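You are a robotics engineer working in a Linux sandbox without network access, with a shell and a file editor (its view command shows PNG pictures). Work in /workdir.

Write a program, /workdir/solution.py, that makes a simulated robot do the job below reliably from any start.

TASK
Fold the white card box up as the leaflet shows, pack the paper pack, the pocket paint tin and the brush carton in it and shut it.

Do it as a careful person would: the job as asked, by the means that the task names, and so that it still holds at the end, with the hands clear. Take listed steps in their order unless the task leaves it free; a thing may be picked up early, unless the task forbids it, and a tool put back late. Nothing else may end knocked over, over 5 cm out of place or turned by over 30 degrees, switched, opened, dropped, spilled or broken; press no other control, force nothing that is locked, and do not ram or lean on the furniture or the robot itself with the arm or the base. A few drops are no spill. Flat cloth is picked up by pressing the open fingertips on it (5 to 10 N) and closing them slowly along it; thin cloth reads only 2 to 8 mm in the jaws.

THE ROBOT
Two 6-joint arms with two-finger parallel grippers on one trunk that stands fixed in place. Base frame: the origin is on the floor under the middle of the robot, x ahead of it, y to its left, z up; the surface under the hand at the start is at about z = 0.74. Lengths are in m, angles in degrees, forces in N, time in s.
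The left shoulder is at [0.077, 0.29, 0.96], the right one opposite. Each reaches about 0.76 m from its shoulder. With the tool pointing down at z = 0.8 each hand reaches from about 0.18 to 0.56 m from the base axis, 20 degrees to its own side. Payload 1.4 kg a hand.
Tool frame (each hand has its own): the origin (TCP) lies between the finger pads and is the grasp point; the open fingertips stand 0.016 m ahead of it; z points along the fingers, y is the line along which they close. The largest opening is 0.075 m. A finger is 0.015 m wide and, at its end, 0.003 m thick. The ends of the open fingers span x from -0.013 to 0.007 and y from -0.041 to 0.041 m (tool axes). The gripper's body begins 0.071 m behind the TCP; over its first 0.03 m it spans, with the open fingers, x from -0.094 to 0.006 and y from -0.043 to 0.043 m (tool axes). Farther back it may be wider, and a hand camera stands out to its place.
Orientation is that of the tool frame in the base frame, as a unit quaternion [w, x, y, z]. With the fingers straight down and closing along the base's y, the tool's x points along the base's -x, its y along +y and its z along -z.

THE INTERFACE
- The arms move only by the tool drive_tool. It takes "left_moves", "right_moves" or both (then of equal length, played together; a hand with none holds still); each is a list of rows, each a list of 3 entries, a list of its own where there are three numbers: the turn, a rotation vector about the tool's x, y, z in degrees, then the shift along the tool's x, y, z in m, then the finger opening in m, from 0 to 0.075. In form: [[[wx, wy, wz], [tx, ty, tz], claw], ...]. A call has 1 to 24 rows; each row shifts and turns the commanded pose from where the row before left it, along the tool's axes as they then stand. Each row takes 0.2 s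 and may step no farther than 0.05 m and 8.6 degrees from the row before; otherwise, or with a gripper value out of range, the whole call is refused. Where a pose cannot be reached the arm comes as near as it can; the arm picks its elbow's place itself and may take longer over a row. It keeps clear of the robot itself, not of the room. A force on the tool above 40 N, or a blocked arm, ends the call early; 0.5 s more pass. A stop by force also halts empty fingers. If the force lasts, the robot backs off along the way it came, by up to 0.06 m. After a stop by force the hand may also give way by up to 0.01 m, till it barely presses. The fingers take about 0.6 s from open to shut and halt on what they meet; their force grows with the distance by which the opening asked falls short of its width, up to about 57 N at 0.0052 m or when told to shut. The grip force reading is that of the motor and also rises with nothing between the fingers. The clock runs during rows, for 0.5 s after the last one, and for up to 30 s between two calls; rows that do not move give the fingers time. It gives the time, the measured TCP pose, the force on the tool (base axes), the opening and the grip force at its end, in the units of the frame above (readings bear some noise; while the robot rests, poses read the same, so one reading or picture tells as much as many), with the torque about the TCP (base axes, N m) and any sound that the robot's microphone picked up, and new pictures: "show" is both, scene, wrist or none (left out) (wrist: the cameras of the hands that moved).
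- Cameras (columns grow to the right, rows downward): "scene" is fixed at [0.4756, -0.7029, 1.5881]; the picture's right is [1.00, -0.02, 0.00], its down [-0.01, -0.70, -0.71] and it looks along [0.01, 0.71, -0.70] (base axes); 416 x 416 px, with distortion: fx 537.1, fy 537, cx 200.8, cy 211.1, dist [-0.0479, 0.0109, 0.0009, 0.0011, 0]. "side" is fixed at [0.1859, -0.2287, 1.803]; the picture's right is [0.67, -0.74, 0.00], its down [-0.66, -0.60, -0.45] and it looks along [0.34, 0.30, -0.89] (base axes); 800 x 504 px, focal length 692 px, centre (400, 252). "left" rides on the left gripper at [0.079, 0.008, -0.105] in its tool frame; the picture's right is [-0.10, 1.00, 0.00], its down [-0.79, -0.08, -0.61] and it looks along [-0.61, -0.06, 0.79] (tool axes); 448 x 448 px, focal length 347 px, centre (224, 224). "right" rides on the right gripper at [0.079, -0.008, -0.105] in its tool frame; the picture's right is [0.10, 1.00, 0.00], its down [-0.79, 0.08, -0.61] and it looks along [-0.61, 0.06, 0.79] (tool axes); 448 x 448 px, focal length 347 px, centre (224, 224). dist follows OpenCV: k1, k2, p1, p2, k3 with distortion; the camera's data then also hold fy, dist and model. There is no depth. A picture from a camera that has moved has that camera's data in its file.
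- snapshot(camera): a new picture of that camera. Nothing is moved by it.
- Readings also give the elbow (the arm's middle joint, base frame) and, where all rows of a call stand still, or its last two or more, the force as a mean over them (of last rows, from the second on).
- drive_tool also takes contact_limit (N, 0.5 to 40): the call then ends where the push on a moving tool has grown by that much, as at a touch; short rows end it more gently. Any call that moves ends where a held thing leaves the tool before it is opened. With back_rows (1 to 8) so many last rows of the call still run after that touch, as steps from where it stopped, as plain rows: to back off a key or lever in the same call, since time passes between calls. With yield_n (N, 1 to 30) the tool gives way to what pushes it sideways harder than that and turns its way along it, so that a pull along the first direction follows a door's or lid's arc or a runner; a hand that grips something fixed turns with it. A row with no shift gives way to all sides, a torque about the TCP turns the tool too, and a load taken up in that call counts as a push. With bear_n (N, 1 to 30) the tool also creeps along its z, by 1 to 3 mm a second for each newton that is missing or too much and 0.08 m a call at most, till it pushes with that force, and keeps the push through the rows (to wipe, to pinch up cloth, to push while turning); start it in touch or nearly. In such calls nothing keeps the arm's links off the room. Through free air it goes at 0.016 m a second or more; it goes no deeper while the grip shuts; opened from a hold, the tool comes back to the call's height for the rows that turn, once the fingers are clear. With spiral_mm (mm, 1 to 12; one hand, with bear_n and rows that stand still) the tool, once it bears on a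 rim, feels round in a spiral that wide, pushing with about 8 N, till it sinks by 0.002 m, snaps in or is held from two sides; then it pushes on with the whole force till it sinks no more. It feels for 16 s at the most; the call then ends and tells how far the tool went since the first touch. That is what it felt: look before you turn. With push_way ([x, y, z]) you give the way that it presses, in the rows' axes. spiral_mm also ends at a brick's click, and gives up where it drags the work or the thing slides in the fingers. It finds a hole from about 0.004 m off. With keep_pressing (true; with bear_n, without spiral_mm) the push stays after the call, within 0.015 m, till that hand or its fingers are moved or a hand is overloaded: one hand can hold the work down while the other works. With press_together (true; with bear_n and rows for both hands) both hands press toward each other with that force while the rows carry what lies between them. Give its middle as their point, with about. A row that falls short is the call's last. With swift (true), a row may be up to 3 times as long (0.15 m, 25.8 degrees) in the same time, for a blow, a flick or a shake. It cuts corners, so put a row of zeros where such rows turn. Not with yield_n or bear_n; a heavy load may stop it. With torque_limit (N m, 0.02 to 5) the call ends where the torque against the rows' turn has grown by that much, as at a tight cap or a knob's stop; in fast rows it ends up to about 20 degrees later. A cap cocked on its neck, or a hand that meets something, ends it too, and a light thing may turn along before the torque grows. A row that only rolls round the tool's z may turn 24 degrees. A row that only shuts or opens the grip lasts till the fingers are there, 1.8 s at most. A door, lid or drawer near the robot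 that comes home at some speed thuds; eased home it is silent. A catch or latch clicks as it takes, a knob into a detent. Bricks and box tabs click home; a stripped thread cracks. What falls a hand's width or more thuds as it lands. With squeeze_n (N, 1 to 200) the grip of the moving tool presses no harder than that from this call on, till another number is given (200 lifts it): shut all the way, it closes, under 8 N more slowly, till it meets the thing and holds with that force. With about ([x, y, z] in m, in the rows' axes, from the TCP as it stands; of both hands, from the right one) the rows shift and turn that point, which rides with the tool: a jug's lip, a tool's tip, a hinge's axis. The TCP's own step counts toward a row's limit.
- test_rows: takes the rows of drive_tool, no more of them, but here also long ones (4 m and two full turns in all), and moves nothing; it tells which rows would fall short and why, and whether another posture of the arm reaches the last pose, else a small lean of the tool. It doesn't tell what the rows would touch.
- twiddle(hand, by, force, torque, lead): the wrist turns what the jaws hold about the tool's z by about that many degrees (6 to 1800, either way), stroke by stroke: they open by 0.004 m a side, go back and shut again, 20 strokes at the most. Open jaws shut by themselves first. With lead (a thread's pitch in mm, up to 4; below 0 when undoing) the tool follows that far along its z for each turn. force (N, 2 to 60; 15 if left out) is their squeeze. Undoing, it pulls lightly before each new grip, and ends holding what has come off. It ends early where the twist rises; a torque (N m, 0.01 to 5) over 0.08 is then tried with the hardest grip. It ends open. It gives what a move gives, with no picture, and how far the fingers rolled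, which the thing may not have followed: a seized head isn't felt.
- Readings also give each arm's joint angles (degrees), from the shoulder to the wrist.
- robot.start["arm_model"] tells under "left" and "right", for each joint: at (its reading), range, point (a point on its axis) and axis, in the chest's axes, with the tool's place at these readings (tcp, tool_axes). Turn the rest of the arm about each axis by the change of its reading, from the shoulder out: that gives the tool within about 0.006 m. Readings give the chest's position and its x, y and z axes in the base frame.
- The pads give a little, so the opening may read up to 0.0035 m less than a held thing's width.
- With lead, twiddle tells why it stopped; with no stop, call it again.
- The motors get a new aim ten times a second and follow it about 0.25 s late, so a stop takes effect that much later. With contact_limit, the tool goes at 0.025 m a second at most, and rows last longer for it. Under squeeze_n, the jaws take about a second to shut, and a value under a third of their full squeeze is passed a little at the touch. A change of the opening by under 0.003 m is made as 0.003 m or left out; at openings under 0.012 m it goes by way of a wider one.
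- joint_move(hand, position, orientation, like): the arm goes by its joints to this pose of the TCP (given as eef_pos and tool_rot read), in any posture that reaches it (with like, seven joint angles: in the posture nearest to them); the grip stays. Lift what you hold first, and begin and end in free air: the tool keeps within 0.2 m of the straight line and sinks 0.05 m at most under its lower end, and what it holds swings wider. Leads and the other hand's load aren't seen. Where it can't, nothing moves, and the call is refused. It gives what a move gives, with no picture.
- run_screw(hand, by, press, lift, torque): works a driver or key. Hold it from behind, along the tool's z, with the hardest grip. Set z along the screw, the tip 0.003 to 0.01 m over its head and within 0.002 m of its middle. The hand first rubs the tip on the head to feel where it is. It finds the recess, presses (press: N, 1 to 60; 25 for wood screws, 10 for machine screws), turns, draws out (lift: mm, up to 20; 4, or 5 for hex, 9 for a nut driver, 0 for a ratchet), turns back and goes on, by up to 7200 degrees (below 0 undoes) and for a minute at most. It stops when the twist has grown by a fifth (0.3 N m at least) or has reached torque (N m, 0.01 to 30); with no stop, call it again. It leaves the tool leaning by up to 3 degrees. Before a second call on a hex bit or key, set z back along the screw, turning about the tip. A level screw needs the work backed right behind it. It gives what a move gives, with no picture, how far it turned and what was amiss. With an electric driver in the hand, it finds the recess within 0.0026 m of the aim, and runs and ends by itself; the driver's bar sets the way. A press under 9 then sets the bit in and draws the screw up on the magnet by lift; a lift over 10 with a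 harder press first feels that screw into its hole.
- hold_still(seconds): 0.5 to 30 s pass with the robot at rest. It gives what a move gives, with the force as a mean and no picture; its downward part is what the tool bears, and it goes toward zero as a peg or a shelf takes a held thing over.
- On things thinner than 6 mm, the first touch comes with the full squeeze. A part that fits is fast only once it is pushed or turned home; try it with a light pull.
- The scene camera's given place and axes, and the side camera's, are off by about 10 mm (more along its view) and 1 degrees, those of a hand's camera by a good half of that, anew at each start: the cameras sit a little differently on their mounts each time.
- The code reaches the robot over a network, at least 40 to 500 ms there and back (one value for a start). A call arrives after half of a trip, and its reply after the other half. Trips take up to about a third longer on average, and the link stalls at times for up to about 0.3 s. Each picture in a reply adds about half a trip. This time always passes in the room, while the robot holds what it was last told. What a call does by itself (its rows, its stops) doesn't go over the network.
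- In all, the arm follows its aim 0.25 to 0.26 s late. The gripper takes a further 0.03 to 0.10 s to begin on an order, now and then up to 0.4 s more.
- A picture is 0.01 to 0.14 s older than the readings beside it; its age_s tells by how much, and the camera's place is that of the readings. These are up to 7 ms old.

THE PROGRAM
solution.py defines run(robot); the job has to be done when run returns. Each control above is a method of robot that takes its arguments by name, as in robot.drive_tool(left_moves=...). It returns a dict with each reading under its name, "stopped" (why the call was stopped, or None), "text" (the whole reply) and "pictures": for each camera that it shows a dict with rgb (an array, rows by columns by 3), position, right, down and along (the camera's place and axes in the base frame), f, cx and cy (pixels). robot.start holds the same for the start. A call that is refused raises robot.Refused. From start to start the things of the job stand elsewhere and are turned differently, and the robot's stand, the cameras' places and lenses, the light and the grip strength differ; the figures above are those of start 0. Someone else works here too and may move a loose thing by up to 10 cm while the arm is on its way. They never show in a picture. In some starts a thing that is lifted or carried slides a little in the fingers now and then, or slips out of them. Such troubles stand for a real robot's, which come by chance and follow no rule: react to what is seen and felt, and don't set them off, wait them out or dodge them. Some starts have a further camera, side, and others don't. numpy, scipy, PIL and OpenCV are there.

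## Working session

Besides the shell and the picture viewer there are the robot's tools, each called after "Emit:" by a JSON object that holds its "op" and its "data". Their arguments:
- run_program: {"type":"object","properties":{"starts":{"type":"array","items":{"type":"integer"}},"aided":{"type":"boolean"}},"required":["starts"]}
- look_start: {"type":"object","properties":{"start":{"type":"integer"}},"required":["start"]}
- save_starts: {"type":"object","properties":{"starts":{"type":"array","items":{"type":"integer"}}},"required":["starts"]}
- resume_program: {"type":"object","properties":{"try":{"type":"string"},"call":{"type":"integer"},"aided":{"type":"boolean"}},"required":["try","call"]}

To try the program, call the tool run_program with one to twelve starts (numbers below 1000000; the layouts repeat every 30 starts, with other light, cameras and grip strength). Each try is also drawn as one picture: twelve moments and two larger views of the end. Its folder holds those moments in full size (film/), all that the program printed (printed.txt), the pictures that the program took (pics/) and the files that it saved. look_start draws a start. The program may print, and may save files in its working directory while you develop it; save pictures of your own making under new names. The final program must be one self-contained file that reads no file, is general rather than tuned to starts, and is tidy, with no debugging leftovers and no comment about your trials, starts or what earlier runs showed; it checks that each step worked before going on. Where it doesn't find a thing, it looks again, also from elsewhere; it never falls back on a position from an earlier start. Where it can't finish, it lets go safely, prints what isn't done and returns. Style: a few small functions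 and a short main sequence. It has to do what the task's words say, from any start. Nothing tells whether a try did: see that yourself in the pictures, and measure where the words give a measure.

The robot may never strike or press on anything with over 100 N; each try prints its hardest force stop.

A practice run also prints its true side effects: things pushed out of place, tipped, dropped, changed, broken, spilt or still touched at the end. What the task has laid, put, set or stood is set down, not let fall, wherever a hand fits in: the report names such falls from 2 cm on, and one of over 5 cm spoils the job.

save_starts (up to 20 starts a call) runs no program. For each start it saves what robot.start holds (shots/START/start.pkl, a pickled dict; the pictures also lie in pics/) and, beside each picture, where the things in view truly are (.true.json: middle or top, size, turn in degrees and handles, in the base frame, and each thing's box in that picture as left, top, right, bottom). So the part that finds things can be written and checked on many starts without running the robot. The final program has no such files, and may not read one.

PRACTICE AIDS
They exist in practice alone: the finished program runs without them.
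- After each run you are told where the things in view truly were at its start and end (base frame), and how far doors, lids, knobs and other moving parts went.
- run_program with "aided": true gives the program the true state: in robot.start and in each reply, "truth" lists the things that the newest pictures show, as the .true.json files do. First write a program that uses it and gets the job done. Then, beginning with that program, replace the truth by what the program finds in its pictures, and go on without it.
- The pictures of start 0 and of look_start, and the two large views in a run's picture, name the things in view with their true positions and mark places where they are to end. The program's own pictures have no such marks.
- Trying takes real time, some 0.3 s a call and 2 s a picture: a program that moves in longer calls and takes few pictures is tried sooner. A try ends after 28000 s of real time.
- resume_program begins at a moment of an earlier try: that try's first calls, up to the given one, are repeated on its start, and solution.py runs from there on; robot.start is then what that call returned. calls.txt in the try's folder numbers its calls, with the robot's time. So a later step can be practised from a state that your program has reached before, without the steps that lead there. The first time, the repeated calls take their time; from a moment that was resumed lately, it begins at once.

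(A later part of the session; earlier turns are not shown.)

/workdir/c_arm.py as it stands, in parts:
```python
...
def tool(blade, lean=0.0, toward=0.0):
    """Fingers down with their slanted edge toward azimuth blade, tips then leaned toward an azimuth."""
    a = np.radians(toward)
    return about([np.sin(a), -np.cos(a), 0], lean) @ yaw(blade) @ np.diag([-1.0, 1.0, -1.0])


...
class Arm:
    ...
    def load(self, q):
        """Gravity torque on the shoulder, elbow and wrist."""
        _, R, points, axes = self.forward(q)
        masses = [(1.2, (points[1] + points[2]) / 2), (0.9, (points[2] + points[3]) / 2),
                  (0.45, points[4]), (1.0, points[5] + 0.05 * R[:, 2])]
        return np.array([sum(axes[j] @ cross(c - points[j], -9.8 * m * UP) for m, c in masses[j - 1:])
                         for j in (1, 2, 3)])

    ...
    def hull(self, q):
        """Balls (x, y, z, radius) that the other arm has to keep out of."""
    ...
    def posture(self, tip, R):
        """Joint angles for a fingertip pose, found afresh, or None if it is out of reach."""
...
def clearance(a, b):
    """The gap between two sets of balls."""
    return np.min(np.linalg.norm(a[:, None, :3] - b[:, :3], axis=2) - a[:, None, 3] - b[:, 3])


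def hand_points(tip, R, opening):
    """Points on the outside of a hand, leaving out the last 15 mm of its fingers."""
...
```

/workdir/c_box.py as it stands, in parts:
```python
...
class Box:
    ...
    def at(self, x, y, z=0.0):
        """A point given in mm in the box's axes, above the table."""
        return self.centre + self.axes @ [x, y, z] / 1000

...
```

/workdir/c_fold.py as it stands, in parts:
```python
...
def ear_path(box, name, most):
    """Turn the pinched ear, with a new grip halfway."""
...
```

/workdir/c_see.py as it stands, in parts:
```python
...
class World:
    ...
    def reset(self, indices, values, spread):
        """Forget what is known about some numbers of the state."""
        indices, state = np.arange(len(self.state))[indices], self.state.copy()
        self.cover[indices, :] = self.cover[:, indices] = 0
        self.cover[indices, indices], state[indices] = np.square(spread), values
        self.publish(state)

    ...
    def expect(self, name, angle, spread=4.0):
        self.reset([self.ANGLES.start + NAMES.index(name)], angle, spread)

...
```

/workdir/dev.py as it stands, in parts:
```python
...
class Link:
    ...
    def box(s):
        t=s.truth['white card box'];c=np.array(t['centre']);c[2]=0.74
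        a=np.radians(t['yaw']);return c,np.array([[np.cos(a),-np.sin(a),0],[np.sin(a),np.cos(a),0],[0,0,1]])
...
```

```bash
cd /workdir && cat c_job.py c_fold.py
```

```text
from c_see import *

# ---------------------------------------------------------------- moving about and looking

PARK = {"left": (0.20, 0.47, 0.97), "right": (0.20, -0.47, 0.97)}


def azimuth(vector):
    return np.degrees(np.arctan2(vector[1], vector[0]))


def first_reachable(arm, choices):
    """The first list of (tip, orientation, ...) poses that the arm reaches all of."""
    for poses in choices:
        if all(arm.posture(*pose[:2]) is not None for pose in poses):
            return poses
    raise Failed(f"the {arm.name} hand does not reach there")


class Job(Robot):
    def __init__(self, link):
        super().__init__(link)
        self.world = World(self)
        self.fixed = [name for name in ("side", "scene") if name in link.start["pictures"]]

    @property
    def box(self):
        return self.world.box

    def picture(self, name):
        return Picture(name, self.link.snapshot(camera=name)["pictures"][name], self)

    def rise(self, arm, height):
        tip, R = arm.goal
        if tip[2] < TABLE + height - 0.003:
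            self.move(arm, np.r_[tip[:2], TABLE + height], R)

    def travel(self, arm, tip, R, opening=None, height=0.1):
        """Go to a pose by way of free air."""
        self.rise(arm, height)
        above = np.r_[tip[:2], max(tip[2], TABLE + height)]
        q = arm.posture(above, R)
        if q is None or not self.swing(arm, q, opening):
            raise Failed(f"the {arm.name} hand cannot get there")
        if tip[2] < above[2] - 0.001:
            self.move(arm, tip, R)

    def park(self, arm, height=0.1):
        tip = np.array(PARK[arm.name])
        self.travel(arm, tip, tool(azimuth(tip - arm.points[0])), OPEN, height)

    def look(self, arm):
        """Bring the estimate up to date from a hand's camera."""
        picture = self.picture(arm.name)
        self.world.observe(picture)
        self.shown = picture
        return picture

    def calibrate(self, arm, target):
        """Learn the arm's errors from several views of the blank."""
        ahead = azimuth(target - arm.points[0])
        reach = np.linalg.norm((target - arm.points[0])[:2])
        pictures = []
        for radius, height, roll, lean, aside in ((-0.06, 0.17, 0, 5, 0), (0.0, 0.13, 70, 15, 30), (0.02, 0.1, -70, 15, -30),
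                                                  (-0.1, 0.1, 0, 20, 0)):
            tip = arm.points[0] * [1, 1, 0] + yaw(ahead) @ [min(reach, 0.45) + radius, 0, TABLE + height]
            self.travel(arm, tip, tool(ahead + roll, lean, ahead + aside), OPEN)
            pictures.append(self.look(arm))
        self.world.observe_fingertips(pictures)

    def survey(self, arm, names=()):
        """Find the box again after it was handled, and the angle that some creases have kept."""
        world = self.world
        pictures = [self.picture(name) for name in (arm.name, *self.fixed[:1])]
        shares = world.relocate(pictures, names)
        if names:
            for name in names[::-1]:
                world.scan(pictures, name)
            shares += [world.observe(picture) for picture in pictures]
        check(self, pictures, names, shares)

    def pin(self, arm, point, R, push=-22 * UP, back=0.07):
        """Hold the card down with the shut fingertips, which come in along their own length."""
        self.travel(arm, point + 0.012 * UP - back * R[:, 2], R, 0.0)
        self.move(arm, point + 0.012 * UP, step=0.02)
        self.follow({arm: [(point - 0.003 * UP,), (point, R, None, wrench(push))]}, step=0.008)

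    def unpin(self, arm, back=0.09):
        tip, R = arm.goal
        self.retreat(arm, [(None, None, None, FREE), (tip + 0.015 * UP,), (tip + 0.02 * UP - back * R[:, 2],)])
from dev import check
from c_job import *
from dev import shot, status, felt, true_angle, lean as leaned

# ---------------------------------------------------------------- folding

# Panels that are raised from the table: width, places along the crease (mm) and tilts at which the hand clears the rest.
TILTS = (0, 12, -12, 24, -24, 36)
FLAT = {"left side": (49.7, (30, 50, 0, -30), TILTS), "right side": (49.7, (30, 50, 0, -30), TILTS),
        "left wing": (40.7, (15,), TILTS), "right wing": (40.7, (15,), TILTS),
        "flap": (41.4, (-25,), (0, 12, 24)), "inner": (50.1, (-18,), (13, 24))}


class Crease:
    """A panel whose crease lies on the table, seen in a cut across the crease."""

    def __init__(self, box, name, along=0.0, blade=1, tilt=0.0):
        k = NAMES.index(name)
        self.name, self.hold = name, (along, blade, tilt)
        self.creases = ("top", "inner") if name == "inner" else (name,)
        self.axis = box.hinges[k]
        self.out = cross(UP, self.axis)
        way = box.axes[:, 1] if abs(self.axis @ box.axes[:, 1]) > 0.5 else box.axes[:, 0]
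        self.origin = np.mean([box.pivots[NAMES.index(n)] for n in self.creases], axis=0) + along / 1000 * way
        self.width, self.angle = FLAT[name][0], sum(box[n] for n in self.creases)
        self.upright = tool(azimuth(blade * self.axis), tilt, azimuth(blade * self.axis))

    def point(self, out, up):
        """A point out from the crease and up from the table, in mm."""
        return np.r_[self.origin[:2], TABLE] + (out * self.out + up * UP) / 1000

    def arc(self, angle, radius, behind=0.0):
        """A point on the panel folded to an angle, or behind it."""
        return self.origin + about(self.axis, angle) @ (radius * self.out - behind * UP) / 1000

    def expect(self, bot, angle, spread):
        bot.world.expect(self.name, angle - sum(bot.box[name] for name in self.creases[:-1]), spread)

    def hand(self, lean):
        """Jaws across the crease, turned about it the way that the panel folds."""
        return about(self.axis, lean) @ self.upright

    def straddle(self, inner, outer, depth=0.0):
        """Tip, turn and opening that put the inner fingertip on one point, and the outer pad on another."""
        span = outer - inner
        lean = np.degrees(np.arctan2(span[2], span @ self.out) - np.arcsin(depth / np.linalg.norm(span)))
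        opening = np.sqrt(span @ span - depth ** 2)
        return inner + about(self.axis, lean) @ self.out * opening / 2, self.hand(lean), opening


def reach_crease(bot, arm, name):
    """A place along the crease and a turn of the hand at which it can do all its work there."""
    poses = [(28, 0, -3), (15, 80, 0), (-10, 80, 0), (10, 15, 18), (5, 20, 35), (-15, 25, 35), (-35, 5, 10)]
    for tilt, along, blade in itertools.product(FLAT[name][2], FLAT[name][1], (1, -1)):
        crease = Crease(bot.box, name, along, blade, tilt)
        if all(arm.posture(crease.point(out, up), crease.hand(lean)) is not None for out, up, lean in poses):
            return crease
    raise Failed(f"the {name} is out of reach")


def sprung(peak):
    """The angle that a crease keeps after it was bent to a peak."""
    return max(0.68 * (peak - 18), 0.0)


def bear_down(bot, arm, tip, R, push, aside=0.0):
    """Lower the open jaws onto the card and press."""
    low = tip + 0.012 * UP
    bot.follow({arm: [(np.r_[(tip + aside)[:2], arm.goal[0][2]], R, OPEN), (low + aside,)]}, step=0.02)
    bot.follow({arm: [(low - 0.004 * UP,), (tip - 0.001 * UP,), (tip - 0.002 * UP, R, OPEN, push)]}, step=0.006, swing=4)


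def lift_off(bot, arm, crease):
    tip = arm.goal[0]
    bot.retreat(arm, [(None, None, OPEN, arm.push / 2), (None, None, OPEN, FREE), (tip + 0.01 * UP,), (tip + 0.015 * UP,),
                      (crease.point(12, 75), crease.hand(0))])


def prise(bot, arm, crease, most=46, squeeze=12):
    """Lift a panel by its edge, with the inner fingertip holding the card down."""
    start = crease.angle if crease.angle > 4 else 0
    edge = crease.arc(start, crease.width, 1.4)
    depth = edge[2] - TABLE
    inner = edge + (CARD - depth) * UP - (OPEN - 0.007) * crease.out
    tip, R, _ = crease.straddle(inner, edge + 0.007 * crease.out, depth)
    bear_down(bot, arm, tip, R, wrench(-19 * UP, 0.5 * (inner - tip)))
    tip, R, span = crease.straddle(inner, edge, depth)
    bot.follow({arm: [(tip - 0.002 * UP, R, span - 0.015)] * 3}, squeeze_n=squeeze)
    t = '%.0f/%.0f gf%.0f' % (1000 * arm.width, 1000 * span, arm.grip)
    crease.expect(bot, crease.angle + 3, 6)
    if arm.width > span - 0.011:
        inner = edge + (CARD - depth) * UP - arm.width * crease.out
        steps = []
        for share in np.linspace(1, 6, 6) / 6:
            angle = start + most * share
            edge = crease.arc(angle, crease.width, 1.4)
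            tip, R, span = crease.straddle(inner, edge, depth)
            raising = about(crease.axis, angle) @ UP * 4 * min((angle - start) / 15, 1)
            steps.append((tip - 0.002 * UP, R, span - 0.015,
                          wrench(-27 * UP - 4.5 * share * crease.out, inner - tip) + wrench(raising, edge - tip)))
        bot.play({arm: arm.track(steps, 0.05, 16)})
        if arm.grip > 2:
            R = arm.pose[1]
            height = 0.004 + arm.width * abs(R[2, 1]) + depth * abs(R[2, 2])
            crease.expect(bot, max(sprung(np.degrees(np.arcsin(min(1000 * height / crease.width, 1)))), start), 3)
        print('  prise', t, 'lean %.0f g%.0f/%.0f gf%.0f' % (leaned(bot, arm, crease), 1000 * arm.width, 1000 * arm.opening, arm.grip),
              [true_angle(bot, n) for n in crease.creases], 'guess %.0f' % bot.box[crease.name])
    lift_off(bot, arm, crease)


def pinch(bot, arm, crease):
    """Close the jaws on a raised panel while they lift it; gives how far from the crease they hold it, or None."""
    R = crease.hand(0)
    depth = min(crease.arc(crease.angle, crease.width, 1.4)[2] - TABLE - 0.004, 0.03)

    def pose(angle, gap=None):
        slant = np.radians(angle)
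        gap = depth / np.tan(slant) + CARD / np.sin(slant) if gap is None else gap
        return crease.arc(angle, crease.width, 1.4) - depth * UP - crease.out * gap / 2, R, max(gap - 0.003, 0)

    tip = pose(crease.angle, OPEN - 0.026)[0]
    bot.follow({arm: [(np.r_[tip[:2], arm.goal[0][2]], R, OPEN), (tip,)]}, step=0.015)
    angles = np.degrees(np.arctan2(1, np.linspace(1 / np.tan(np.radians(crease.angle)), 0, 9)))
    bot.follow({arm: [pose(angle) for angle in angles]}, step=0.012)
    bot.follow({arm: [(None, None, 0.0)] * 4})
    status(bot, 'pinched %.0f gf%.0f' % (1000 * depth, arm.grip), [arm])
    return crease.width - 1000 * depth if arm.width > 0.001 else None


def farthest(arm, crease, radius):
    """How far the hand can turn a pinched panel."""
    most = 115
    while most < 130 and arm.posture(crease.arc(most + 5, radius), crease.hand(most - 80)) is not None:
        most += 5
    return most


def bend(bot, arm, crease, radius, most):
    """Turn a pinched panel past upright and back."""
    path = [(crease.arc(angle, radius), crease.hand(angle - 90), 0.0) for angle in np.linspace(90, most, 8)]
    bot.follow({arm: [(*pose, np.r_[-2 * UP, 0.3 * crease.axis]) for pose in path[1:]]}, swing=8)
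    bot.link.hold_still(seconds=3)
    status(bot, 'bent %d' % most, [arm])
    bot.follow({arm: [(*pose, FREE) for pose in path[-2::-1]]}, swing=8)
    crease.expect(bot, sprung(most), 8)


def crush(bot, arm, crease, most, hold=3, press=25):
    """Push a standing panel over with the outer finger, while the inner fingertip holds the card down."""
    radius = 0.6 * crease.width
    depth = (crease.width - radius) / 1000
    inner = crease.point(-crease.width - 3, 2.8)
    steps = []
    for angle in np.linspace(crease.angle, most, 12):
        contact, beyond = (crease.width, depth) if angle < 122 else (radius, 0.0)
        tip, R, span = crease.straddle(inner, crease.arc(angle, contact, 1.4), beyond)
        outer = 2 * tip - inner
        load = np.interp(angle, [crease.angle, 100, 150], [0, 5, 11]) * (about(crease.axis, angle) @ UP)
        steps.append((tip, R, span - 0.001, wrench(-press * UP - load, inner - tip) + wrench(load, outer - tip)))
    tip, R, _ = crease.straddle(inner, inner + OPEN * about(crease.axis, 6) @ crease.out)
    bear_down(bot, arm, tip, R, wrench(-19 * UP, inner - tip), 0.016 * crease.out)
    bot.play({arm: arm.track(steps, 0.05, 12)})
    bot.link.hold_still(seconds=hold)
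    status(bot, 'crushed %.0f gf%.0f' % (leaned(bot, arm, crease), arm.grip), [arm])
    bot.play({arm: arm.track([(*step[:3], step[3] * share) for step, share in zip(steps[::-2], (1, 1, 0.8, 0.6, 0.4))], 0.05, 12)})
    crease.expect(bot, sprung(most - 5), 8)
    lift_off(bot, arm, crease)


def let_go(bot, arm):
    tip = arm.goal[0]
    bot.follow({arm: [(tip, None, 0.03, FREE)] * 2 + [(tip, None, OPEN), (np.r_[tip[:2], TABLE + 0.085],)]})


def find_crease(bot, arm, name):
    """Hover over a panel and measure it."""
    crease = reach_crease(bot, arm, name)
    bot.travel(arm, crease.point(12, 80), crease.hand(0), OPEN, 0.08)
    bot.survey(arm, crease.creases)
    return Crease(bot.box, name, *crease.hold)


def take_panel(bot, arm, name):
    """Raise a panel until the jaws hold it upright; gives its crease and the radius held."""
    for _ in range(8):
        crease = find_crease(bot, arm, name)
        if crease.angle < 23:
            prise(bot, arm, crease)
        elif radius := pinch(bot, arm, crease):
            crease.expect(bot, sprung(90), 8)
            return crease, radius
        else:
            crease.expect(bot, crease.angle, 12)
            let_go(bot, arm)
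    raise Failed(f"the {name} does not come up")


def fold_panel(bot, arm, name, wanted, peak):
    """Fold a panel so far past upright that it keeps the wanted angle when it springs back."""
    crushed = 0
    for _ in range(12):
        crease = find_crease(bot, arm, name)
        if crease.angle > wanted - 2 * crushed:
            return
        if crease.angle < 23:
            prise(bot, arm, crease)
        elif crease.angle > 62:
            crush(bot, arm, crease, peak + 3 * crushed)
            crushed += 1
        else:
            if radius := pinch(bot, arm, crease):
                bend(bot, arm, crease, radius, min(peak, farthest(arm, crease, radius)))
            else:
                crease.expect(bot, crease.angle, 12)
            let_go(bot, arm)
    raise Failed(f"the {name} does not stay up")


def carry(bot, arm, place):
    """Slide the box that the hand holds to another place."""
    world, (tip, R), centre = bot.world, arm.goal, bot.box.centre
    start = world.state[world.PLACE].copy()
    change = np.r_[place[:2] - start[:2], wrap(place[2] - start[2])]
    shares = np.linspace(0, 1, 3 + int(abs(change[2]) / 10))[1:]
    bot.follow({arm: [(centre + np.r_[change[:2], 0] * share / 1000 + yaw(change[2] * share) @ (tip - centre),
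                       yaw(change[2] * share) @ R) for share in shares]}, step=0.012, swing=4)
    world.reset(world.PLACE, start + change, [6, 6, 2])


def ear_pose(box, name, angle, height=27, tilted=True):
    """The jaws on an ear that is turned by an angle; on the far side they tilt to fit between ear and side wall."""
    across, along = 1 if "right" in name else -1, 1 if "back" in name else -1
    way = yaw(across * along * angle) @ box.axes[:, 1] * along
    blade = azimuth(-across * way)
    return box.at(86.5 * across, 73.2 * along, height) + 0.042 * way, tool(blade, 25 * tilted * (across > 0), blade)


def ear_path(box, name, most):
    """Turn the pinched ear, with a new grip halfway."""
    start = box[name]
    half = max(start, 100)
    path = [(*ear_pose(box, name, angle, tilted=False), 0.0) for angle in np.linspace(start, half, 12)]
    if "right" in name:
        path += [(*ear_pose(box, name, half, tilted=tilted), opening)
                 for tilted, opening in [(False, 0.008)] * 3 + [(True, 0.008)] + [(True, 0.0)] * 3]
    return path + [(*ear_pose(box, name, angle), 0.0) for angle in np.linspace(half, most, 9)]


def hold_for(bot, path, along):
    """Where the right hand can hold the card down with most room for a path of the left hand."""
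    postures = [bot.left.posture(tip + lift * UP, R) for tip, R, _ in path[::3] for lift in (0, 0.05)]
    if any(q is None for q in postures):
        raise Failed("an ear is out of reach")
    swept, holds = np.concatenate([bot.left.hull(q) for q in postures]), []
    for across, lean, toward in itertools.product((0, 35, -35, -60), (30, 45, 55), (90, 60, 40, 120)):
        point, R = bot.box.at(across, along, 2.8), bot.box.axes @ tool(min(toward, 90), lean, toward)
        q = bot.right.posture(point, R)
        if q is not None:
            holds.append((min(clearance(swept, bot.right.hull(q)), 0.045), -len(holds), point, R))
    if not holds:
        raise Failed("the right hand does not reach the box")
    print('  plan', round(1000 * max(holds)[0]), np.round(bot.box.local(max(holds)[2])), np.round(max(holds)[3][:, 2], 2))
    return max(holds)[2:]


def turn_ear(bot, name, most):
    """Pinch an ear and turn it into the box, while the right hand holds the card down."""
    arm = bot.left
    bot.travel(arm, *ear_pose(bot.box, name, bot.box[name], 75, False), 0.06, 0.075)
    bot.pin(bot.right, *hold_for(bot, ear_path(bot.box, name, most), -105 if "back" in name else -160))
    bot.survey(arm)
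    path = ear_path(bot.box, name, most)
    bot.move(arm, *path[0][:2], step=0.02)
    bot.move(arm, opening=0.0)
    status(bot, 'ear', [arm])
    if arm.width > 0.001:
        bot.follow({arm: path + [()] * 12}, swing=8)
        status(bot, 'turned', [arm])
        bot.follow({arm: [ear_pose(bot.box, name, angle) for angle in np.linspace(most, sprung(most), 9)]}, swing=8)
        bot.world.expect(name, sprung(most) - 4, 8)
    bot.follow({arm: [(None, None, 0.04)] * 3 + [(arm.goal[0] + 0.05 * UP,)]})
    bot.unpin(bot.right)
    bot.park(bot.right)
    bot.survey(arm, (name,))


def fold_ear(bot, name, wanted):
    for again in range(3):
        turn_ear(bot, name, wanted + 67 + 4 * again)
        if bot.box[name] > wanted - 4 - 2 * again:
            return
    raise Failed(f"the {name} does not stay folded")


def fold_inner(bot, place):
    """Crease the inner wall, and set the box in place by it."""
    arm = bot.left
    for _ in range(3):
        crease, radius = take_panel(bot, arm, "inner")
        carry(bot, arm, place)
        crease = Crease(bot.box, "inner", *crease.hold)
        bend(bot, arm, crease, radius, farthest(arm, crease, radius))
        let_go(bot, arm)
        if find_crease(bot, arm, "inner").angle > 58:
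            return
    raise Failed("the inner wall does not stay creased")
```

```bash
cd /workdir && cat c_roll.py c_lid.py dev.py solution.py
```

```text
from c_fold import *
from dev import shot, save

# ---------------------------------------------------------------- the rolled front wall


def front_pose(box, x, y, z, lean, opening, *push):
    """The jaws across the front wall, with the outer fingertip at (y, z) and a push (y, z)."""
    R = about(box.axes[:, 0], lean) @ box.axes @ tool(0, 26, 0)
    return box.at(x, *([y, z] + opening / 2 * sideways(lean))), R, opening / 1000, wrench(box.axes @ [0, *push])


def raising(box):
    """The outer finger gets under the front wall and swings it up."""
    start, keys = max(box["front"], 0), []
    for angle in np.linspace(start, 83, 10):
        along, normal = sideways(180 - angle), sideways(90 - angle)
        y, z = [-70.5, -5.6] + np.interp(angle, [0, 45], [57, 51]) * along - 1.4 * normal
        force = np.interp(angle - start, [0, 15], [0, 4]) * normal - 2 * along * (angle < 50)
        keys.append([np.interp(angle, [35, 83], [-8, -35]), min(y, -83), max(z, 2), np.interp(angle, [45, 83], [46, 54]), 75, *force])
    x, y, z = keys[0][:3]
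    return [front_pose(box, *key) for key in [[x, y - 30, z + 10, 25, 75, 0, 0], [x, y - 18, z - 2, 46, 75, 0, 0]] + keys]


def rolling(box):
    """The inner fingertip takes the inner wall over and down."""
    keys = [[-84, 42, 55, 60, 3, 0], [-84, 42, 55, 47, 2, 0], [-88, 36, 48, 45, 0, -4], [-94, 32, 35, 45, -2, -7],
            [-98, 30, 22, 42, -3, -8], [-98, 27, 12, 36, -3, -10], [-93, 22, 8, 28, -2, -8], [-86, 20, 6, 18, 0, -4]]
    return [front_pose(box, -35, *key) for key in keys]


def lift_front(bot):
    """Draw the front wall up by the inner wall, so that it stays clear of the table."""
    arm = bot.right

    def pose(front, opening, above=0, lift=0):
        y, z = [-76.5, 1.4] + 55 * sideways(180 - front) + [0, 27 + above]
        return front_pose(bot.box, -8, y - opening / 2, z, 0, opening, 0, lift)

    bot.travel(arm, *front_pose(bot.box, -8, -178, 85, 0, 75, 0, 0)[:3], 0.085)
    bot.survey(arm); shot(bot, arm, 'above')
    bot.follow({arm: [front_pose(bot.box, -8, -178, z, 0, 75, 0, 0) for z in (85, 28)]}, step=0.015)
    bot.follow({arm: [pose(0, 30)] * 2 + [pose(0, 0)] * 3}); status(bot, 'pinched', [arm])
    if arm.width < 0.001:
        raise Failed("the inner wall was missed")
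    bot.follow({arm: [pose(15, 0, 0, 3), pose(30, 0, 0, 5), pose(45, 0, 0, 6)] + [()] * 5}, step=0.008)
    status(bot, 'lifted', [arm])
    bot.follow({arm: [pose(30, 0), pose(17, 0)] + [pose(17, 40)] * 3}, step=0.008)
    bot.world.expect("front", 17, 4); status(bot, 'lowered', [arm])


def roll_front(bot):
    """Swing the front wall up over the ears and take the inner wall down inside, ending with the jaws on both."""
    left, right = bot.arms
    if not left.push.any(): bot.pin(left, bot.box.at(20, 25, 2.8), bot.box.axes @ tool(0, 25, -70), bot.box.axes @ [0, -2, -22], 0.03)
    lift_front(bot); save(bot)
    path = raising(bot.box)
    bot.follow({right: path[:2]}, step=0.01, swing=4); status(bot, 'behind', [right]); shot(bot, right, 'behind')
    bot.follow({right: path[2:]}, step=0.007, swing=2)
    status(bot, 'raised', [right, left]); shot(bot, right, 'raised'); save(bot)
    bot.guide(right, rolling(bot.box), (5, 9)); shot(bot, right, 'down')
    bot.follow({right: [front_pose(bot.box, -35, -76, 18, 2, 0, 0, -3)] * 3}, step=0.01)
    status(bot, 'clamped', [right, left])
    if right.width < 0.006:
        raise Failed("the inner wall did not roll in")


def seat_front(bot):
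    """Press the rolled wall down while the other hand works its tabs toward their slots, till they click."""
    left, right = bot.arms
    box = bot.box
    R, y = box.axes @ tool(90, 23, -120), box.local(right.pose[0])[1]
    bot.follow({left: [(None, None, None, FREE), (box.at(20, 25, 20),), (box.at(35, 35, 95),), (box.at(50, 20, 95), R),
                       (box.at(60, y, 80),)]}, step=0.02)
    for shift in (-2, -6, 2, -10, 6):
        bot.move(right, None, None, 0.012, FREE)
        bot.follow({left: [(box.at(60, y + shift, 70),), (box.at(60, y + shift, 53), R, None, wrench(-8 * UP))]}, step=0.006)
        status(bot, 'on strip', [left])
        on_top = box.local(left.pose[0])[2] > 46
        if on_top:
            bot.move(left, push=wrench(-26 * UP), swing=3)
            for opening in (0.016, 0.02):
                bot.follow({right: [(None, None, 0.0)] * 4 + [(None, None, opening)] * 4}); status(bot, 'wiggle', [left, right])
        bot.follow({left: [(None, None, None, FREE), (box.at(60, y + shift, 80),)]}, step=0.01)
        if on_top and bot.clicks >= 2:
            break
    else:
        raise Failed("the front wall's tabs did not click home")
    for name in ("left side", "right side", "left front ear", "right front ear", "front", "top", "inner"):
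        bot.world.expect(name, 89.5, 1)
    bot.follow({right: [(None, None, 0.0)] * 3 + [(None, None, None, wrench(-12 * UP))]})
from c_roll import *

# ---------------------------------------------------------------- the lid


def lid_point(back, lid, along, inward):
    """Place (y, z) of a point along the lid and inward of it, with the back wall and the lid at given angles."""
    return [76.5, 1.4] + 50 * sideways(back) + along * sideways(back + lid) + inward * sideways(back + lid + 90)


def lid_pose(box, back, lid, along, force=0.0):
    """The shut fingertips pushing on the outside of the lid."""
    return (box.at(0, *lid_point(back, lid, along, -4)), box.axes @ tool(0, 50, -60), 0.0,
            wrench(box.axes @ [0, *force * sideways(back + lid + 90)]))


def lift_lid(bot):
    """Draw the lid up by its flap, so that it stays clear of the table."""
    arm = bot.left
    crease = find_crease(bot, arm, "flap")

    def pose(back, opening, above=0):
        lid = min(back, 12)
        tip = bot.box.at(crease.hold[0], *lid_point(back, lid, 143.1, 0))
        return tip + (22 + above) / 1000 * about(crease.axis, 0.4 * (back + lid)) @ UP, crease.hand(0.4 * (back + lid)), opening

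    bot.follow({arm: [pose(0, 0.06, 55), pose(0, 0.06)]}, step=0.015)
    bot.follow({arm: [pose(0, 0.0)] * 4}); status(bot, 'pinched', [arm])
    bot.follow({arm: [pose(back, 0.0) for back in np.linspace(0, 50, 11)] + [()] * 5}, step=0.015); status(bot, 'lifted', [arm])
    bot.follow({arm: [pose(back, 0.0) for back in np.linspace(50, 13, 8)] + [pose(13, 0.06)] * 3 + [pose(13, 0.06, 50)]}, step=0.015)
    bot.world.expect("back", sprung(50), 5); status(bot, 'let go', [arm])
import pickle, numpy as np
np.set_printoptions(precision=4,suppress=True,linewidth=200)
SHORT={'left side':'L','right side':'R','left back ear':'LB','right back ear':'RB','left front ear':'LF','right front ear':'RF','back wall':'back','front wall':'front','wall top':'top','inner wall':'inner','lid':'lid','lid flap':'flap','left lid wing':'LW','right lid wing':'RW'}
class Link:
    """wraps the robot: counts calls, keeps the newest truth, prints remarks"""
    def __init__(s,robot,n=0):
        s.r=robot;s.start=robot.start;s.Refused=robot.Refused;s.n=n;s.truth={};s.seen={};s.note(robot.start)
    def note(s,r):
        for t in r.get('truth') or []:
            k=t['name'].replace('white card box ','');k=SHORT.get(k,k);s.truth[k]=t;s.seen[k]=s.n
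    def __getattr__(s,name):
        def call(**kw):
            s.n+=1;r=getattr(s.r,name)(**kw);s.note(r)
            if r['stopped']: print('  STOP',s.n,r['stopped'][:200])
            if name!='test_rows':
              for l in r['text'].split('\n'):
                if any(w in l for w in('short','sound','heard','click','thud')): print('  !',s.n,l[:220])
            return r
        return call
    def angles(s):
        old=s.__dict__.setdefault('old',{});new={k:t['now'] for k,t in s.truth.items() if 'now' in t and abs(t['now']-old.get(k,0))>2.5};old.update(new)
        return ' '.join('%s=%.0f'%x for x in new.items())
    def box(s):
        t=s.truth['white card box'];c=np.array(t['centre']);c[2]=0.74
        a=np.radians(t['yaw']);return c,np.array([[np.cos(a),-np.sin(a),0],[np.sin(a),np.cos(a),0],[0,0,1]])
def status(bot,t='',arms=None):
    L=bot.link;c,B=L.box();x=L.truth['white card box']
    f=lambda a:'%s%s F%s g%.0f'%(a.name[0],np.round(1000*B.T@(a.pose[0]-c),1),np.round(B.T@a.force).astype(int),1000*a.width)
    print(L.n,t,*[f(a) for a in arms or bot.arms],L.angles(),'|',x['centre'],x['yaw'],x['tilt'])
def snap(bot,*cams):
    for c in cams: r=bot.link.snapshot(camera=c)
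    return r['pictures'].get(c)
def save(bot,extra=None):
    pickle.dump(([a.__dict__ for a in bot.arms],extra,bot.link.truth),open(f'state_{bot.link.n}.pkl','wb'));print('saved at',bot.link.n)
def restore(bot,run,n):
    A,extra,truth=pickle.load(open(f'/workdir/runs/{run}/state_{n}.pkl','rb'))
    for a,d in zip(bot.arms,A): a.__dict__.update(d)
    bot.link.n=n;bot.link.seen={**{k:0 for k in truth},**{k:n for k in bot.link.truth}};bot.link.truth={**truth,**bot.link.truth};return extra
CAL18={'left':[-1.4,1.4,-1.,3.9,-1.,-0.6,-0.02,-0.4,1.04,0.7,-0.1,-0.4,5.5,-2,-1.7],'right':[0.2,2.,-1.1,1.3,2.2,0.7,-0.09,-0.02,0.2,-0.2,0.1,0.7,-8.6,-1.3,3.5]}
def draw(w,p,scale=1):
    import cv2
    px,n,free,_,_=w.linearise(p,w.state);im=cv2.resize(p.rgb[...,::-1].copy(),None,fx=scale,fy=scale)
    for u,k,f in zip((px+0.5)*scale-0.5,n,free):
        cv2.line(im,tuple(np.rint(u*16).astype(int)),tuple(np.rint((u+2*k)*16).astype(int)),(0,0,255) if f else (255,0,0),1,cv2.LINE_AA,4)
    return im
import os,time
START=int(os.getcwd().split('start')[-1]) if 'start' in os.getcwd() else -1
def save(bot,extra=None):
    w=bot.world
    pickle.dump(([a.__dict__ for a in bot.arms],{k:v for k,v in bot.__dict__.items() if k not in('link','left','right','arms','reply','world','shown')},bot.link.truth,w.state,w.cover),open(f'state_{bot.link.n}.pkl','wb'));print('saved at',bot.link.n)
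def restore(bot,run,n):
    A,extra,truth,x,P=pickle.load(open(f'/workdir/runs/{run}/state_{n}.pkl','rb'))
    for a,d in zip(bot.arms,A): a.__dict__.update(d)
    bot.__dict__.update(extra);bot.world.cover=P;bot.world.publish(x)
    bot.link.n=n;bot.link.seen={**{k:0 for k in truth},**{k:n for k in bot.link.truth}};bot.link.truth={**truth,**bot.link.truth}
def status(bot,t='',arms=None):
    L=bot.link;c,B=bot.box.centre,bot.box.axes;x=L.truth.get('white card box')
    f=lambda a:'%s%s F%s g%.0f'%(a.name[0],np.round(1000*B.T@(a.pose[0]-c)).astype(int),np.round(B.T@a.force).astype(int),1000*a.width)
    e='' if not x else '| %.0f %.0f %.0f t%s'%(1000*(x['centre'][0]-c[0]),1000*(x['centre'][1]-c[1]),(x['yaw']-bot.box.yaw+180)%360-180,x['tilt'])
    print(L.n,t,*[f(a) for a in arms or []],L.angles(),e)

def felt(a):
    """force that the tip exerts, from the joint errors"""
    G=a.give(a.q)[:,:3];e=getattr(a,'sent',a.q)-a.q;W=1/np.array([0.35,1.25,0.8,0.55,0.7,0.6])
    return np.linalg.lstsq(G*W[:,None],e*W,rcond=None)[0]
def status(bot,t='',arms=None):
    L=bot.link;c,B=bot.box.centre,bot.box.axes;x=L.truth.get('white card box')
    i=lambda v:','.join('%.0f'%k for k in v)
    f=lambda a:'%s(%s)F(%s)g%.0f'%(a.name[0],i(1000*B.T@(a.pose[0]-c)),i(B.T@felt(a)),1000*a.width)
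    e='' if not x else '| %.0f %.0f %.0f t%s'%(1000*(x['centre'][0]-c[0]),1000*(x['centre'][1]-c[1]),(x['yaw']-bot.box.yaw+180)%360-180,x['tilt'])
    print(L.n,t,*[f(a) for a in arms or []],L.angles(),e)
def sync(bot,spread=3):
    """feed the true crease angles"""
    M={'L':'left side','R':'right side','LB':'left back ear','RB':'right back ear','LF':'left front ear','RF':'right front ear','LW':'left wing','RW':'right wing'}
    for k,t in bot.link.truth.items():
        n=M.get(k,k)
        if 'now' in t and n in NAMES: bot.world.expect(n,t['now'],spread if abs(t['now'])>3 else 0.5)
from c_box import NAMES

LOG=[]
def logtau(bot,a):
    from c_arm import cross,TIP
    r=bot.reply;tip,R,pts,ax=a.forward(a.q);tcp=tip-R@TIP
    tau=cross(ax,tcp-pts)@np.array(r[a.name+'_ft_force'])+ax@np.array(r[a.name+'_wrist_torque'])
    LOG.append((tau,a.sent-a.q,a.q));pickle.dump(LOG,open('tau.pkl','wb'))
def lean(bot,a,c):
    z=a.pose[1][:,2];return np.degrees(np.arctan2(z@c.out,-z[2]))

KEY={'left side':'L','right side':'R','left back ear':'LB','right back ear':'RB','left front ear':'LF','right front ear':'RF','left wing':'LW','right wing':'RW'}
def true_angle(bot,n): return bot.link.truth.get(KEY.get(n,n),{}).get('now',np.nan)
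def check(bot,pictures,names,shares):
    import cv2
    w=bot.world
    print(bot.link.n,'see',*['%s %.0f/%.0f'%(KEY.get(n,n),bot.box[n],true_angle(bot,n)) for n in names],'at %.0f %.0f %.0f'%tuple(w.state[w.PLACE]),np.round(shares,1) if min(shares)<0.6 else '')
    for p in pictures: cv2.imwrite('see_%03d_%s.jpg'%(bot.link.n,p.name),draw(w,p))
    pickle.dump((pictures,w.state,w.cover,names,[true_angle(bot,n) for n in NAMES]),open('see_%03d.pkl'%bot.link.n,'wb'))
    if FIX:
        for n in names:
            if abs(bot.box[n]-true_angle(bot,n))>6: w.expect(n,true_angle(bot,n),2)
FIX=False

def restore_see(bot,run,n,base=('016_start18',18)):
    """state from a survey's pickle"""
    restore(bot,*base)
    P,x,C,names,tr=pickle.load(open(f'/workdir/runs/{run}/see_{n:03d}.pkl','rb'))
    getattr(bot,P[0].name).__dict__.update(P[0].arm.__dict__)
    bot.world.cover=C;bot.world.publish(x);bot.link.n=n
SHOTS=[]
def shot(bot,arm,label,crop=(110,330,70,380)):
    import cv2
    from mont import mont
    name=arm if isinstance(arm,str) else arm.name
    p=bot.picture(name);p.calibrate(bot.world.state[bot.world.PARTS[name]])
    im=draw(bot.world,p)
    if p.arm and crop: im=im[crop[0]:crop[1],crop[2]:crop[3]]
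    SHOTS.append((im,'%d %s %s'%(bot.link.n,label,'')))
    mont([s[0] for s in SHOTS],'shots.png',4 if im.shape[1]<450 else 2,1.0,[s[1] for s in SHOTS])
def quiet():
    import sys
    sys.stdout=open('log.txt','w',buffering=1)
import sys; sys.path.insert(0,'/workdir')
from c_lid import *
from dev import *
def run(robot):
    quiet()
    bot=Job(Link(robot));L,R=bot.arms;w=bot.world
    restore(bot,'066_start18',128);bot.link.angles()
    for n,a in(('left back ear',91),('right back ear',91),('right front ear',85),('left front ear',85)): fold_ear(bot,n,a)
    save(bot)
    fold_inner(bot,np.array([385,180,0]))
    save(bot)
    roll_front(bot);seat_front(bot);save(bot)
    fold_panel(bot,L,'left wing',87,155)
    fold_panel(bot,L,'right wing',87,155)
    save(bot)
    fold_panel(bot,L,'flap',94,165)
    save(bot)
    lift_lid(bot)
    save(bot)
```

View /workdir/start0/pics/000_side.png

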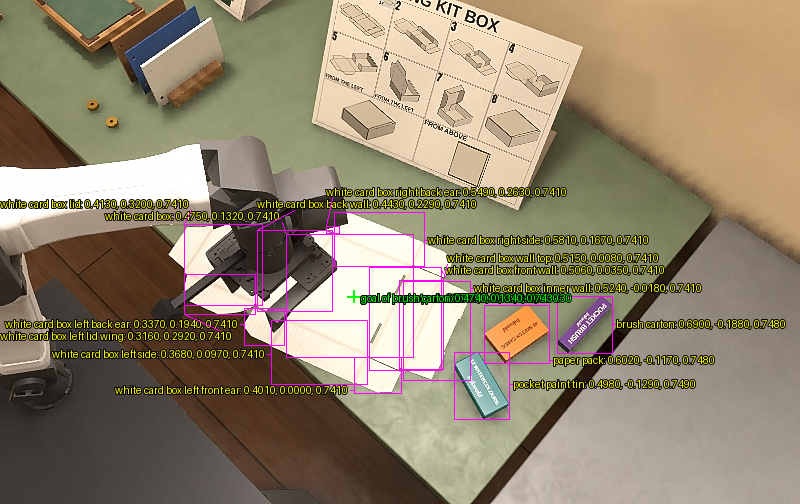

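```bash
cd /workdir && cat runs/072_start18/log.txt | cut -c1-200; ls runs | tail -12; cat t_plan4.py; cat t_ang.py; nproc
```

```text
  plan 45 [   0. -105.    3.] [ 0.01  0.71 -0.71]
136 see at 357 198 -0 
138 ear l(-87,117,26)F(1,-1,-8)g2 L=90 | 15 -1 -1 t0
140 turned l(-70,34,27)F(0,0,-1)g2 LB=157 | 15 -1 -1 t0
147 see LB 88/88 at 357 198 -1 
  plan 45 [ -60. -105.    3.] [ 0.01  0.82 -0.57]
154 see at 358 199 -0 
156 ear l(86,116,27)F(1,1,-4)g2 L=81 LB=88 R=90 | 15 -1 -1 t0
159 turned l(55,44,21)F(1,-1,-2)g2 front=-7 top=5 R=83 RB=152 | 8 9 4 t2
166 see RB 85/86 at 359 205 1 
  plan 45 [ -60. -105.    3.] [-0.02  0.82 -0.57]
173 see at 359 205 1 
175 ear l(43,77,27)F(-0,0,-5)g2 front=-0 top=1 RB=85 | 15 -1 -0 t0
177 turned l(58,41,20)F(1,-1,-0)g2 RB=156 | 7 8 5 t0
184 see RB 91/91 at 356 211 4 
  plan 36 [ -60. -160.    3.] [ 0.59  0.57 -0.57]
  ! 186 right hand out of reach, approached as far as the arm can: row 18 (row 18: the arm would meet the robot's body; short by 0.021 m and 3.0 degrees)
061_start18
062_start18
063_start18
064_start18
065_start18
066_start18
067_start18
068_start18
069_start18
070_start18
071_start18
072_start18
import pickle,sys
from c_roll import *
from dev import *
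from scipy.spatial import cKDTree
start=pickle.load(open('shots/18/start.pkl','rb'))
class Lk: pass
l=Lk();l.start=start;l.truth={};l.seen={}
bot=Job(l);L,R=bot.arms
def hull(a,p,Q,f=(0,0,0)):
    q=a.posture(p,Q)
    if q is None: return None
    return np.r_[a.hull(q),a.hull(q+a.give(q)@wrench(f))]
def pose(box,x,tilt,y,z,lean,op,fy,fz):
    Q=about(box.axes[:,0],lean)@box.axes@tool(0,tilt,0)
    return box.at(x,*([y,z]+op/2*sideways(lean))),Q,box.axes@[0,fy,fz]
keys=[[-145,1,42,75,0,0],[-83,42,55,45,3,0],[-94,27,12,36,-1,-20],[-80,15,4,10,0,0]]
def ang(**k):
    a={n:0 for n in NAMES}
    for n in NAMES:
        if 'side' in n: a[n]=k.get('side',78)
        if 'ear' in n: a[n]=k.get('ear',78)
        if 'wing' in n or n=='flap': a[n]=90
    a.update({n:v for n,v in k.items() if n in a});return [a[n] for n in NAMES]
for place in ((385,190,0),(420,190,0)):
  box=Box(place,ang(front=88,top=20,inner=90));T=cKDTree(box.surface());b2=Box(place,ang(side=88,front=90,top=58,inner=122));T2=cKDTree(b2.surface())
  for xr,tilt in ((-35,26),):
    H=[hull(R,*pose(box,xr,tilt,*k)) for k in keys]
    best=[];b=[]
    for blade,lean,toward in itertools.product((90,60,30,0,-45,-90),(5,15,25,35,45),(-50,-70,-90,-110,-130,-160)):
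        Q=box.axes@tool(blade,lean,toward)
        for x,y in itertools.product((0,25,50),(15,30)):
            r=T.query(hand_points(box.at(x,y,3),Q,0))[0].min()
            if r<0.009: continue
            pin=hull(L,box.at(x,y,3),Q,-25*UP)
            if pin is not None: best.append((round(1000*min(clearance(pin,h) for h in H)),round(1000*r),x,y,blade,lean,toward))
        hov=hull(L,box.at(62,-72,80),Q);pr=hull(L,box.at(62,-72,55),Q,-32*UP)
        r=T2.query(hand_points(box.at(62,-70,54),Q,0))[0].min()
        if hov is not None and pr is not None and r>0.008: b.append((round(1000*min(clearance(hov,H[-1]),clearance(pr,H[-1]))),round(1000*r),blade,lean,toward))
    print(place,xr,tilt,'pin',sorted(best)[::-1][:14]);print('press',sorted(b)[::-1][:16])
from c_lid import *
from dev import *
import sys,time,glob
class K: pass
k=K();k.start=pickle.load(open('shots/18/start.pkl','rb'))
bot=Job(k);w=bot.world;E=[];out=[]
for run in sys.argv[1:]:
  for f in sorted(glob.glob(f'runs/{run}*/see_*.pkl')):
    P,x,C,names,tr=pickle.load(open(f,'rb'))
    names=tuple(n for n in names if n!='front')
    if not names: continue
    t=sum(tr[NAMES.index(n)] for n in names);e=[]
    for off in(-12,12):
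        w.cover=C.copy();w.publish(x.copy());w.expect(names[-1],max(0,tr[NAMES.index(names[-1])]+off),8)
        w.relocate(P,names)
        for n in names[::-1]: w.scan(P,n)
        sh=[w.observe(p) for p in P]
        e.append(sum(w.box[n] for n in names)-t)
    E+=e
    if max(map(abs,e))>2.5 or min(sh)<0.6: out.append('%s %s %.0f: %+.0f %+.0f s%.1f'%(f[-7:-4],KEY.get(names[-1],names[-1]),t,*e,sh[0]))
print(' | '.join(out));print(len(E),'median',np.median(np.abs(E)),'rms',np.sqrt(np.mean(np.square(E))))
2
```

```bash
cd /workdir && cat > t_hold.py <<'E'
import pickle,sys
from c_lid import *
from dev import *
start=pickle.load(open('shots/18/start.pkl','rb'))
class Lk: pass
l=Lk();l.start=start;l.truth={};l.seen={}
bot=Job(l);L,R=bot.arms;w=bot.world
for place in ((357,198,0),(390,200,0),(420,200,0)):
  w.reset(w.PLACE,place,1)
  for n in('left side','right side'): w.expect(n,80)
  for name in ('left back ear','right back ear','right front ear','left front ear'):
    path=ear_path(bot.box,name,157 if 'back' in name else 150)
    postures = [bot.left.posture(tip + lift * UP, Q) for tip, Q, _ in path[::3] for lift in (0, 0.05)]
    if any(q is None for q in postures): print(place,name,'unreach');continue
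    swept=np.concatenate([bot.left.hull(q) for q in postures]);out=[]
    for across,along,blade,lean,toward in itertools.product((0,40,-40),(-105,-160),(0,40,90),(20,32,45),(60,90,120)):
        p,Q=bot.box.at(across,along,2.8),bot.box.axes@tool(blade,lean,toward)
        hp=hand_points(p,Q,0);far=np.linalg.norm(hp-p,axis=1)>0.06
        h=hp[far,2].min()-TABLE
        if h<0.03: continue
        q=R.posture(p,Q)
        if q is None: continue
        H=R.hull(q);body=(H[:,0]-H[:,3])[np.abs(H[:,1])<0.17].min()
        out.append((round(1000*clearance(swept,H)),round(1000*h),round(1000*body),across,along,blade,lean,toward))
    print(place,name)
    for al in(-105,-160): print('   ',sorted([o for o in out if o[4]==al])[::-1][:5])
E
python3 t_hold.py
```

```text
(357, 198, 0) left back ear
    [(123, 31, 209, 40, -105, 40, 45, 120), (109, 33, 206, 40, -105, 0, 32, 90), (108, 32, 173, 40, -105, 0, 45, 60), (104, 31, 192, 0, -105, 40, 45, 120), (101, 32, 155, 0, -105, 0, 45, 60)]
    [(162, 32, 213, 40, -160, 0, 45, 60), (162, 31, 247, 40, -160, 40, 45, 120), (159, 33, 235, 40, -160, 0, 32, 90), (153, 32, 188, 0, -160, 0, 45, 60), (150, 32, 152, -40, -160, 0, 45, 60)]
(357, 198, 0) right back ear
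    [(45, 32, 136, -40, -105, 0, 45, 60), (42, 31, 209, 40, -105, 40, 45, 120), (35, 33, 206, 40, -105, 0, 32, 90), (32, 37, 201, 40, -105, 40, 32, 120), (30, 32, 173, 40, -105, 0, 45, 60)]
    [(84, 32, 152, -40, -160, 0, 45, 60), (73, 31, 247, 40, -160, 40, 45, 120), (72, 33, 235, 40, -160, 0, 32, 90), (72, 32, 213, 40, -160, 0, 45, 60), (71, 44, 151, -40, -160, 0, 32, 60)]
(357, 198, 0) right front ear
    [(-15, 32, 136, -40, -105, 0, 45, 60), (-28, 43, 97, -40, -105, 90, 32, 60), (-34, 32, 155, 0, -105, 0, 45, 60), (-40, 43, 114, 0, -105, 90, 32, 60), (-42, 31, 209, 40, -105, 40, 45, 120)]
    [(19, 32, 152, -40, -160, 0, 45, 60), (-4, 32, 188, 0, -160, 0, 45, 60), (-6, 32, 213, 40, -160, 0, 45, 60), (-13, 43, 108, -40, -160, 90, 32, 60), (-14, 44, 151, -40, -160, 0, 32, 60)]
(357, 198, 0) left front ear
    [(10, 31, 209, 40, -105, 40, 45, 120), (-11, 31, 192, 0, -105, 40, 45, 120), (-17, 37, 201, 40, -105, 40, 32, 120), (-17, 33, 206, 40, -105, 0, 32, 90), (-22, 32, 173, 40, -105, 0, 45, 60)]
    [(44, 31, 247, 40, -160, 40, 45, 120), (26, 31, 227, 0, -160, 40, 45, 120), (18, 37, 233, 40, -160, 40, 32, 120), (16, 32, 213, 40, -160, 0, 45, 60), (15, 33, 235, 40, -160, 0, 32, 90)]
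(390, 200, 0) left back ear
    [(111, 32, 188, 40, -105, 0, 45, 60), (109, 33, 223, 40, -105, 0, 32, 90), (104, 31, 206, 0, -105, 40, 45, 120), (101, 32, 170, 0, -105, 0, 45, 60), (98, 32, 151, -40, -105, 0, 45, 60)]
    [(162, 32, 233, 40, -160, 0, 45, 60), (160, 33, 255, 40, -160, 0, 32, 90), (153, 32, 208, 0, -160, 0, 45, 60), (150, 33, 231, 0, -160, 0, 32, 90), (150, 32, 184, -40, -160, 0, 45, 60)]
(390, 200, 0) right back ear
    [(45, 32, 151, -40, -105, 0, 45, 60), (35, 33, 223, 40, -105, 0, 32, 90), (30, 32, 188, 40, -105, 0, 45, 60), (29, 32, 170, 0, -105, 0, 45, 60), (23, 44, 151, -40, -105, 0, 32, 60)]
    [(84, 32, 184, -40, -160, 0, 45, 60), (72, 33, 255, 40, -160, 0, 32, 90), (72, 32, 233, 40, -160, 0, 45, 60), (71, 44, 170, -40, -160, 0, 32, 60), (71, 32, 208, 0, -160, 0, 45, 60)]
(390, 200, 0) right front ear
    [(-15, 32, 151, -40, -105, 0, 45, 60), (-29, 43, 111, -40, -105, 90, 32, 60), (-35, 32, 170, 0, -105, 0, 45, 60), (-40, 43, 128, 0, -105, 90, 32, 60), (-45, 54, 135, -40, -105, 40, 20, 60)]
    [(19, 32, 184, -40, -160, 0, 45, 60), (-4, 32, 208, 0, -160, 0, 45, 60), (-6, 32, 233, 40, -160, 0, 45, 60), (-14, 44, 170, -40, -160, 0, 32, 60), (-14, 43, 124, -40, -160, 90, 32, 60)]
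(390, 200, 0) left front ear
    [(-12, 31, 206, 0, -105, 40, 45, 120), (-17, 33, 223, 40, -105, 0, 32, 90), (-20, 32, 188, 40, -105, 0, 45, 60), (-32, 33, 202, 0, -105, 0, 32, 90), (-33, 31, 189, -40, -105, 40, 45, 120)]
    [(26, 31, 243, 0, -160, 40, 45, 120), (18, 32, 233, 40, -160, 0, 45, 60), (15, 33, 255, 40, -160, 0, 32, 90), (9, 33, 231, 0, -160, 0, 32, 90), (8, 31, 223, -40, -160, 40, 45, 120)]
(420, 200, 0) left back ear
    [(112, 32, 202, 40, -105, 0, 45, 60), (109, 33, 238, 40, -105, 0, 32, 90), (101, 32, 184, 0, -105, 0, 45, 60), (99, 33, 218, 0, -105, 0, 32, 90), (98, 32, 165, -40, -105, 0, 45, 60)]
    [(162, 32, 252, 40, -160, 0, 45, 60), (161, 33, 273, 40, -160, 0, 32, 90), (153, 32, 227, 0, -160, 0, 45, 60), (150, 33, 249, 0, -160, 0, 32, 90), (150, 32, 202, -40, -160, 0, 45, 60)]
(420, 200, 0) right back ear
    [(45, 32, 165, -40, -105, 0, 45, 60), (35, 33, 238, 40, -105, 0, 32, 90), (30, 32, 202, 40, -105, 0, 45, 60), (29, 32, 184, 0, -105, 0, 45, 60), (23, 44, 166, -40, -105, 0, 32, 60)]
    [(84, 32, 202, -40, -160, 0, 45, 60), (72, 33, 273, 40, -160, 0, 32, 90), (72, 32, 252, 40, -160, 0, 45, 60), (71, 44, 188, -40, -160, 0, 32, 60), (71, 32, 227, 0, -160, 0, 45, 60)]
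(420, 200, 0) right front ear
    [(-15, 32, 165, -40, -105, 0, 45, 60), (-29, 43, 123, -40, -105, 90, 32, 60), (-35, 32, 184, 0, -105, 0, 45, 60), (-41, 43, 140, 0, -105, 90, 32, 60), (-44, 54, 148, -40, -105, 40, 20, 60)]
    [(19, 32, 202, -40, -160, 0, 45, 60), (-4, 32, 227, 0, -160, 0, 45, 60), (-6, 32, 252, 40, -160, 0, 45, 60), (-14, 44, 188, -40, -160, 0, 32, 60), (-15, 43, 139, -40, -160, 90, 32, 60)]
(420, 200, 0) left front ear
    [(-17, 33, 238, 40, -105, 0, 32, 90), (-20, 32, 202, 40, -105, 0, 45, 60), (-32, 33, 218, 0, -105, 0, 32, 90), (-35, 31, 202, -40, -105, 40, 45, 120), (-38, 44, 199, 40, -105, 40, 32, 90)]
    [(25, 31, 259, 0, -160, 40, 45, 120), (20, 32, 252, 40, -160, 0, 45, 60), (15, 33, 273, 40, -160, 0, 32, 90), (9, 33, 249, 0, -160, 0, 32, 90), (8, 31, 238, -40, -160, 40, 45, 120)]
```

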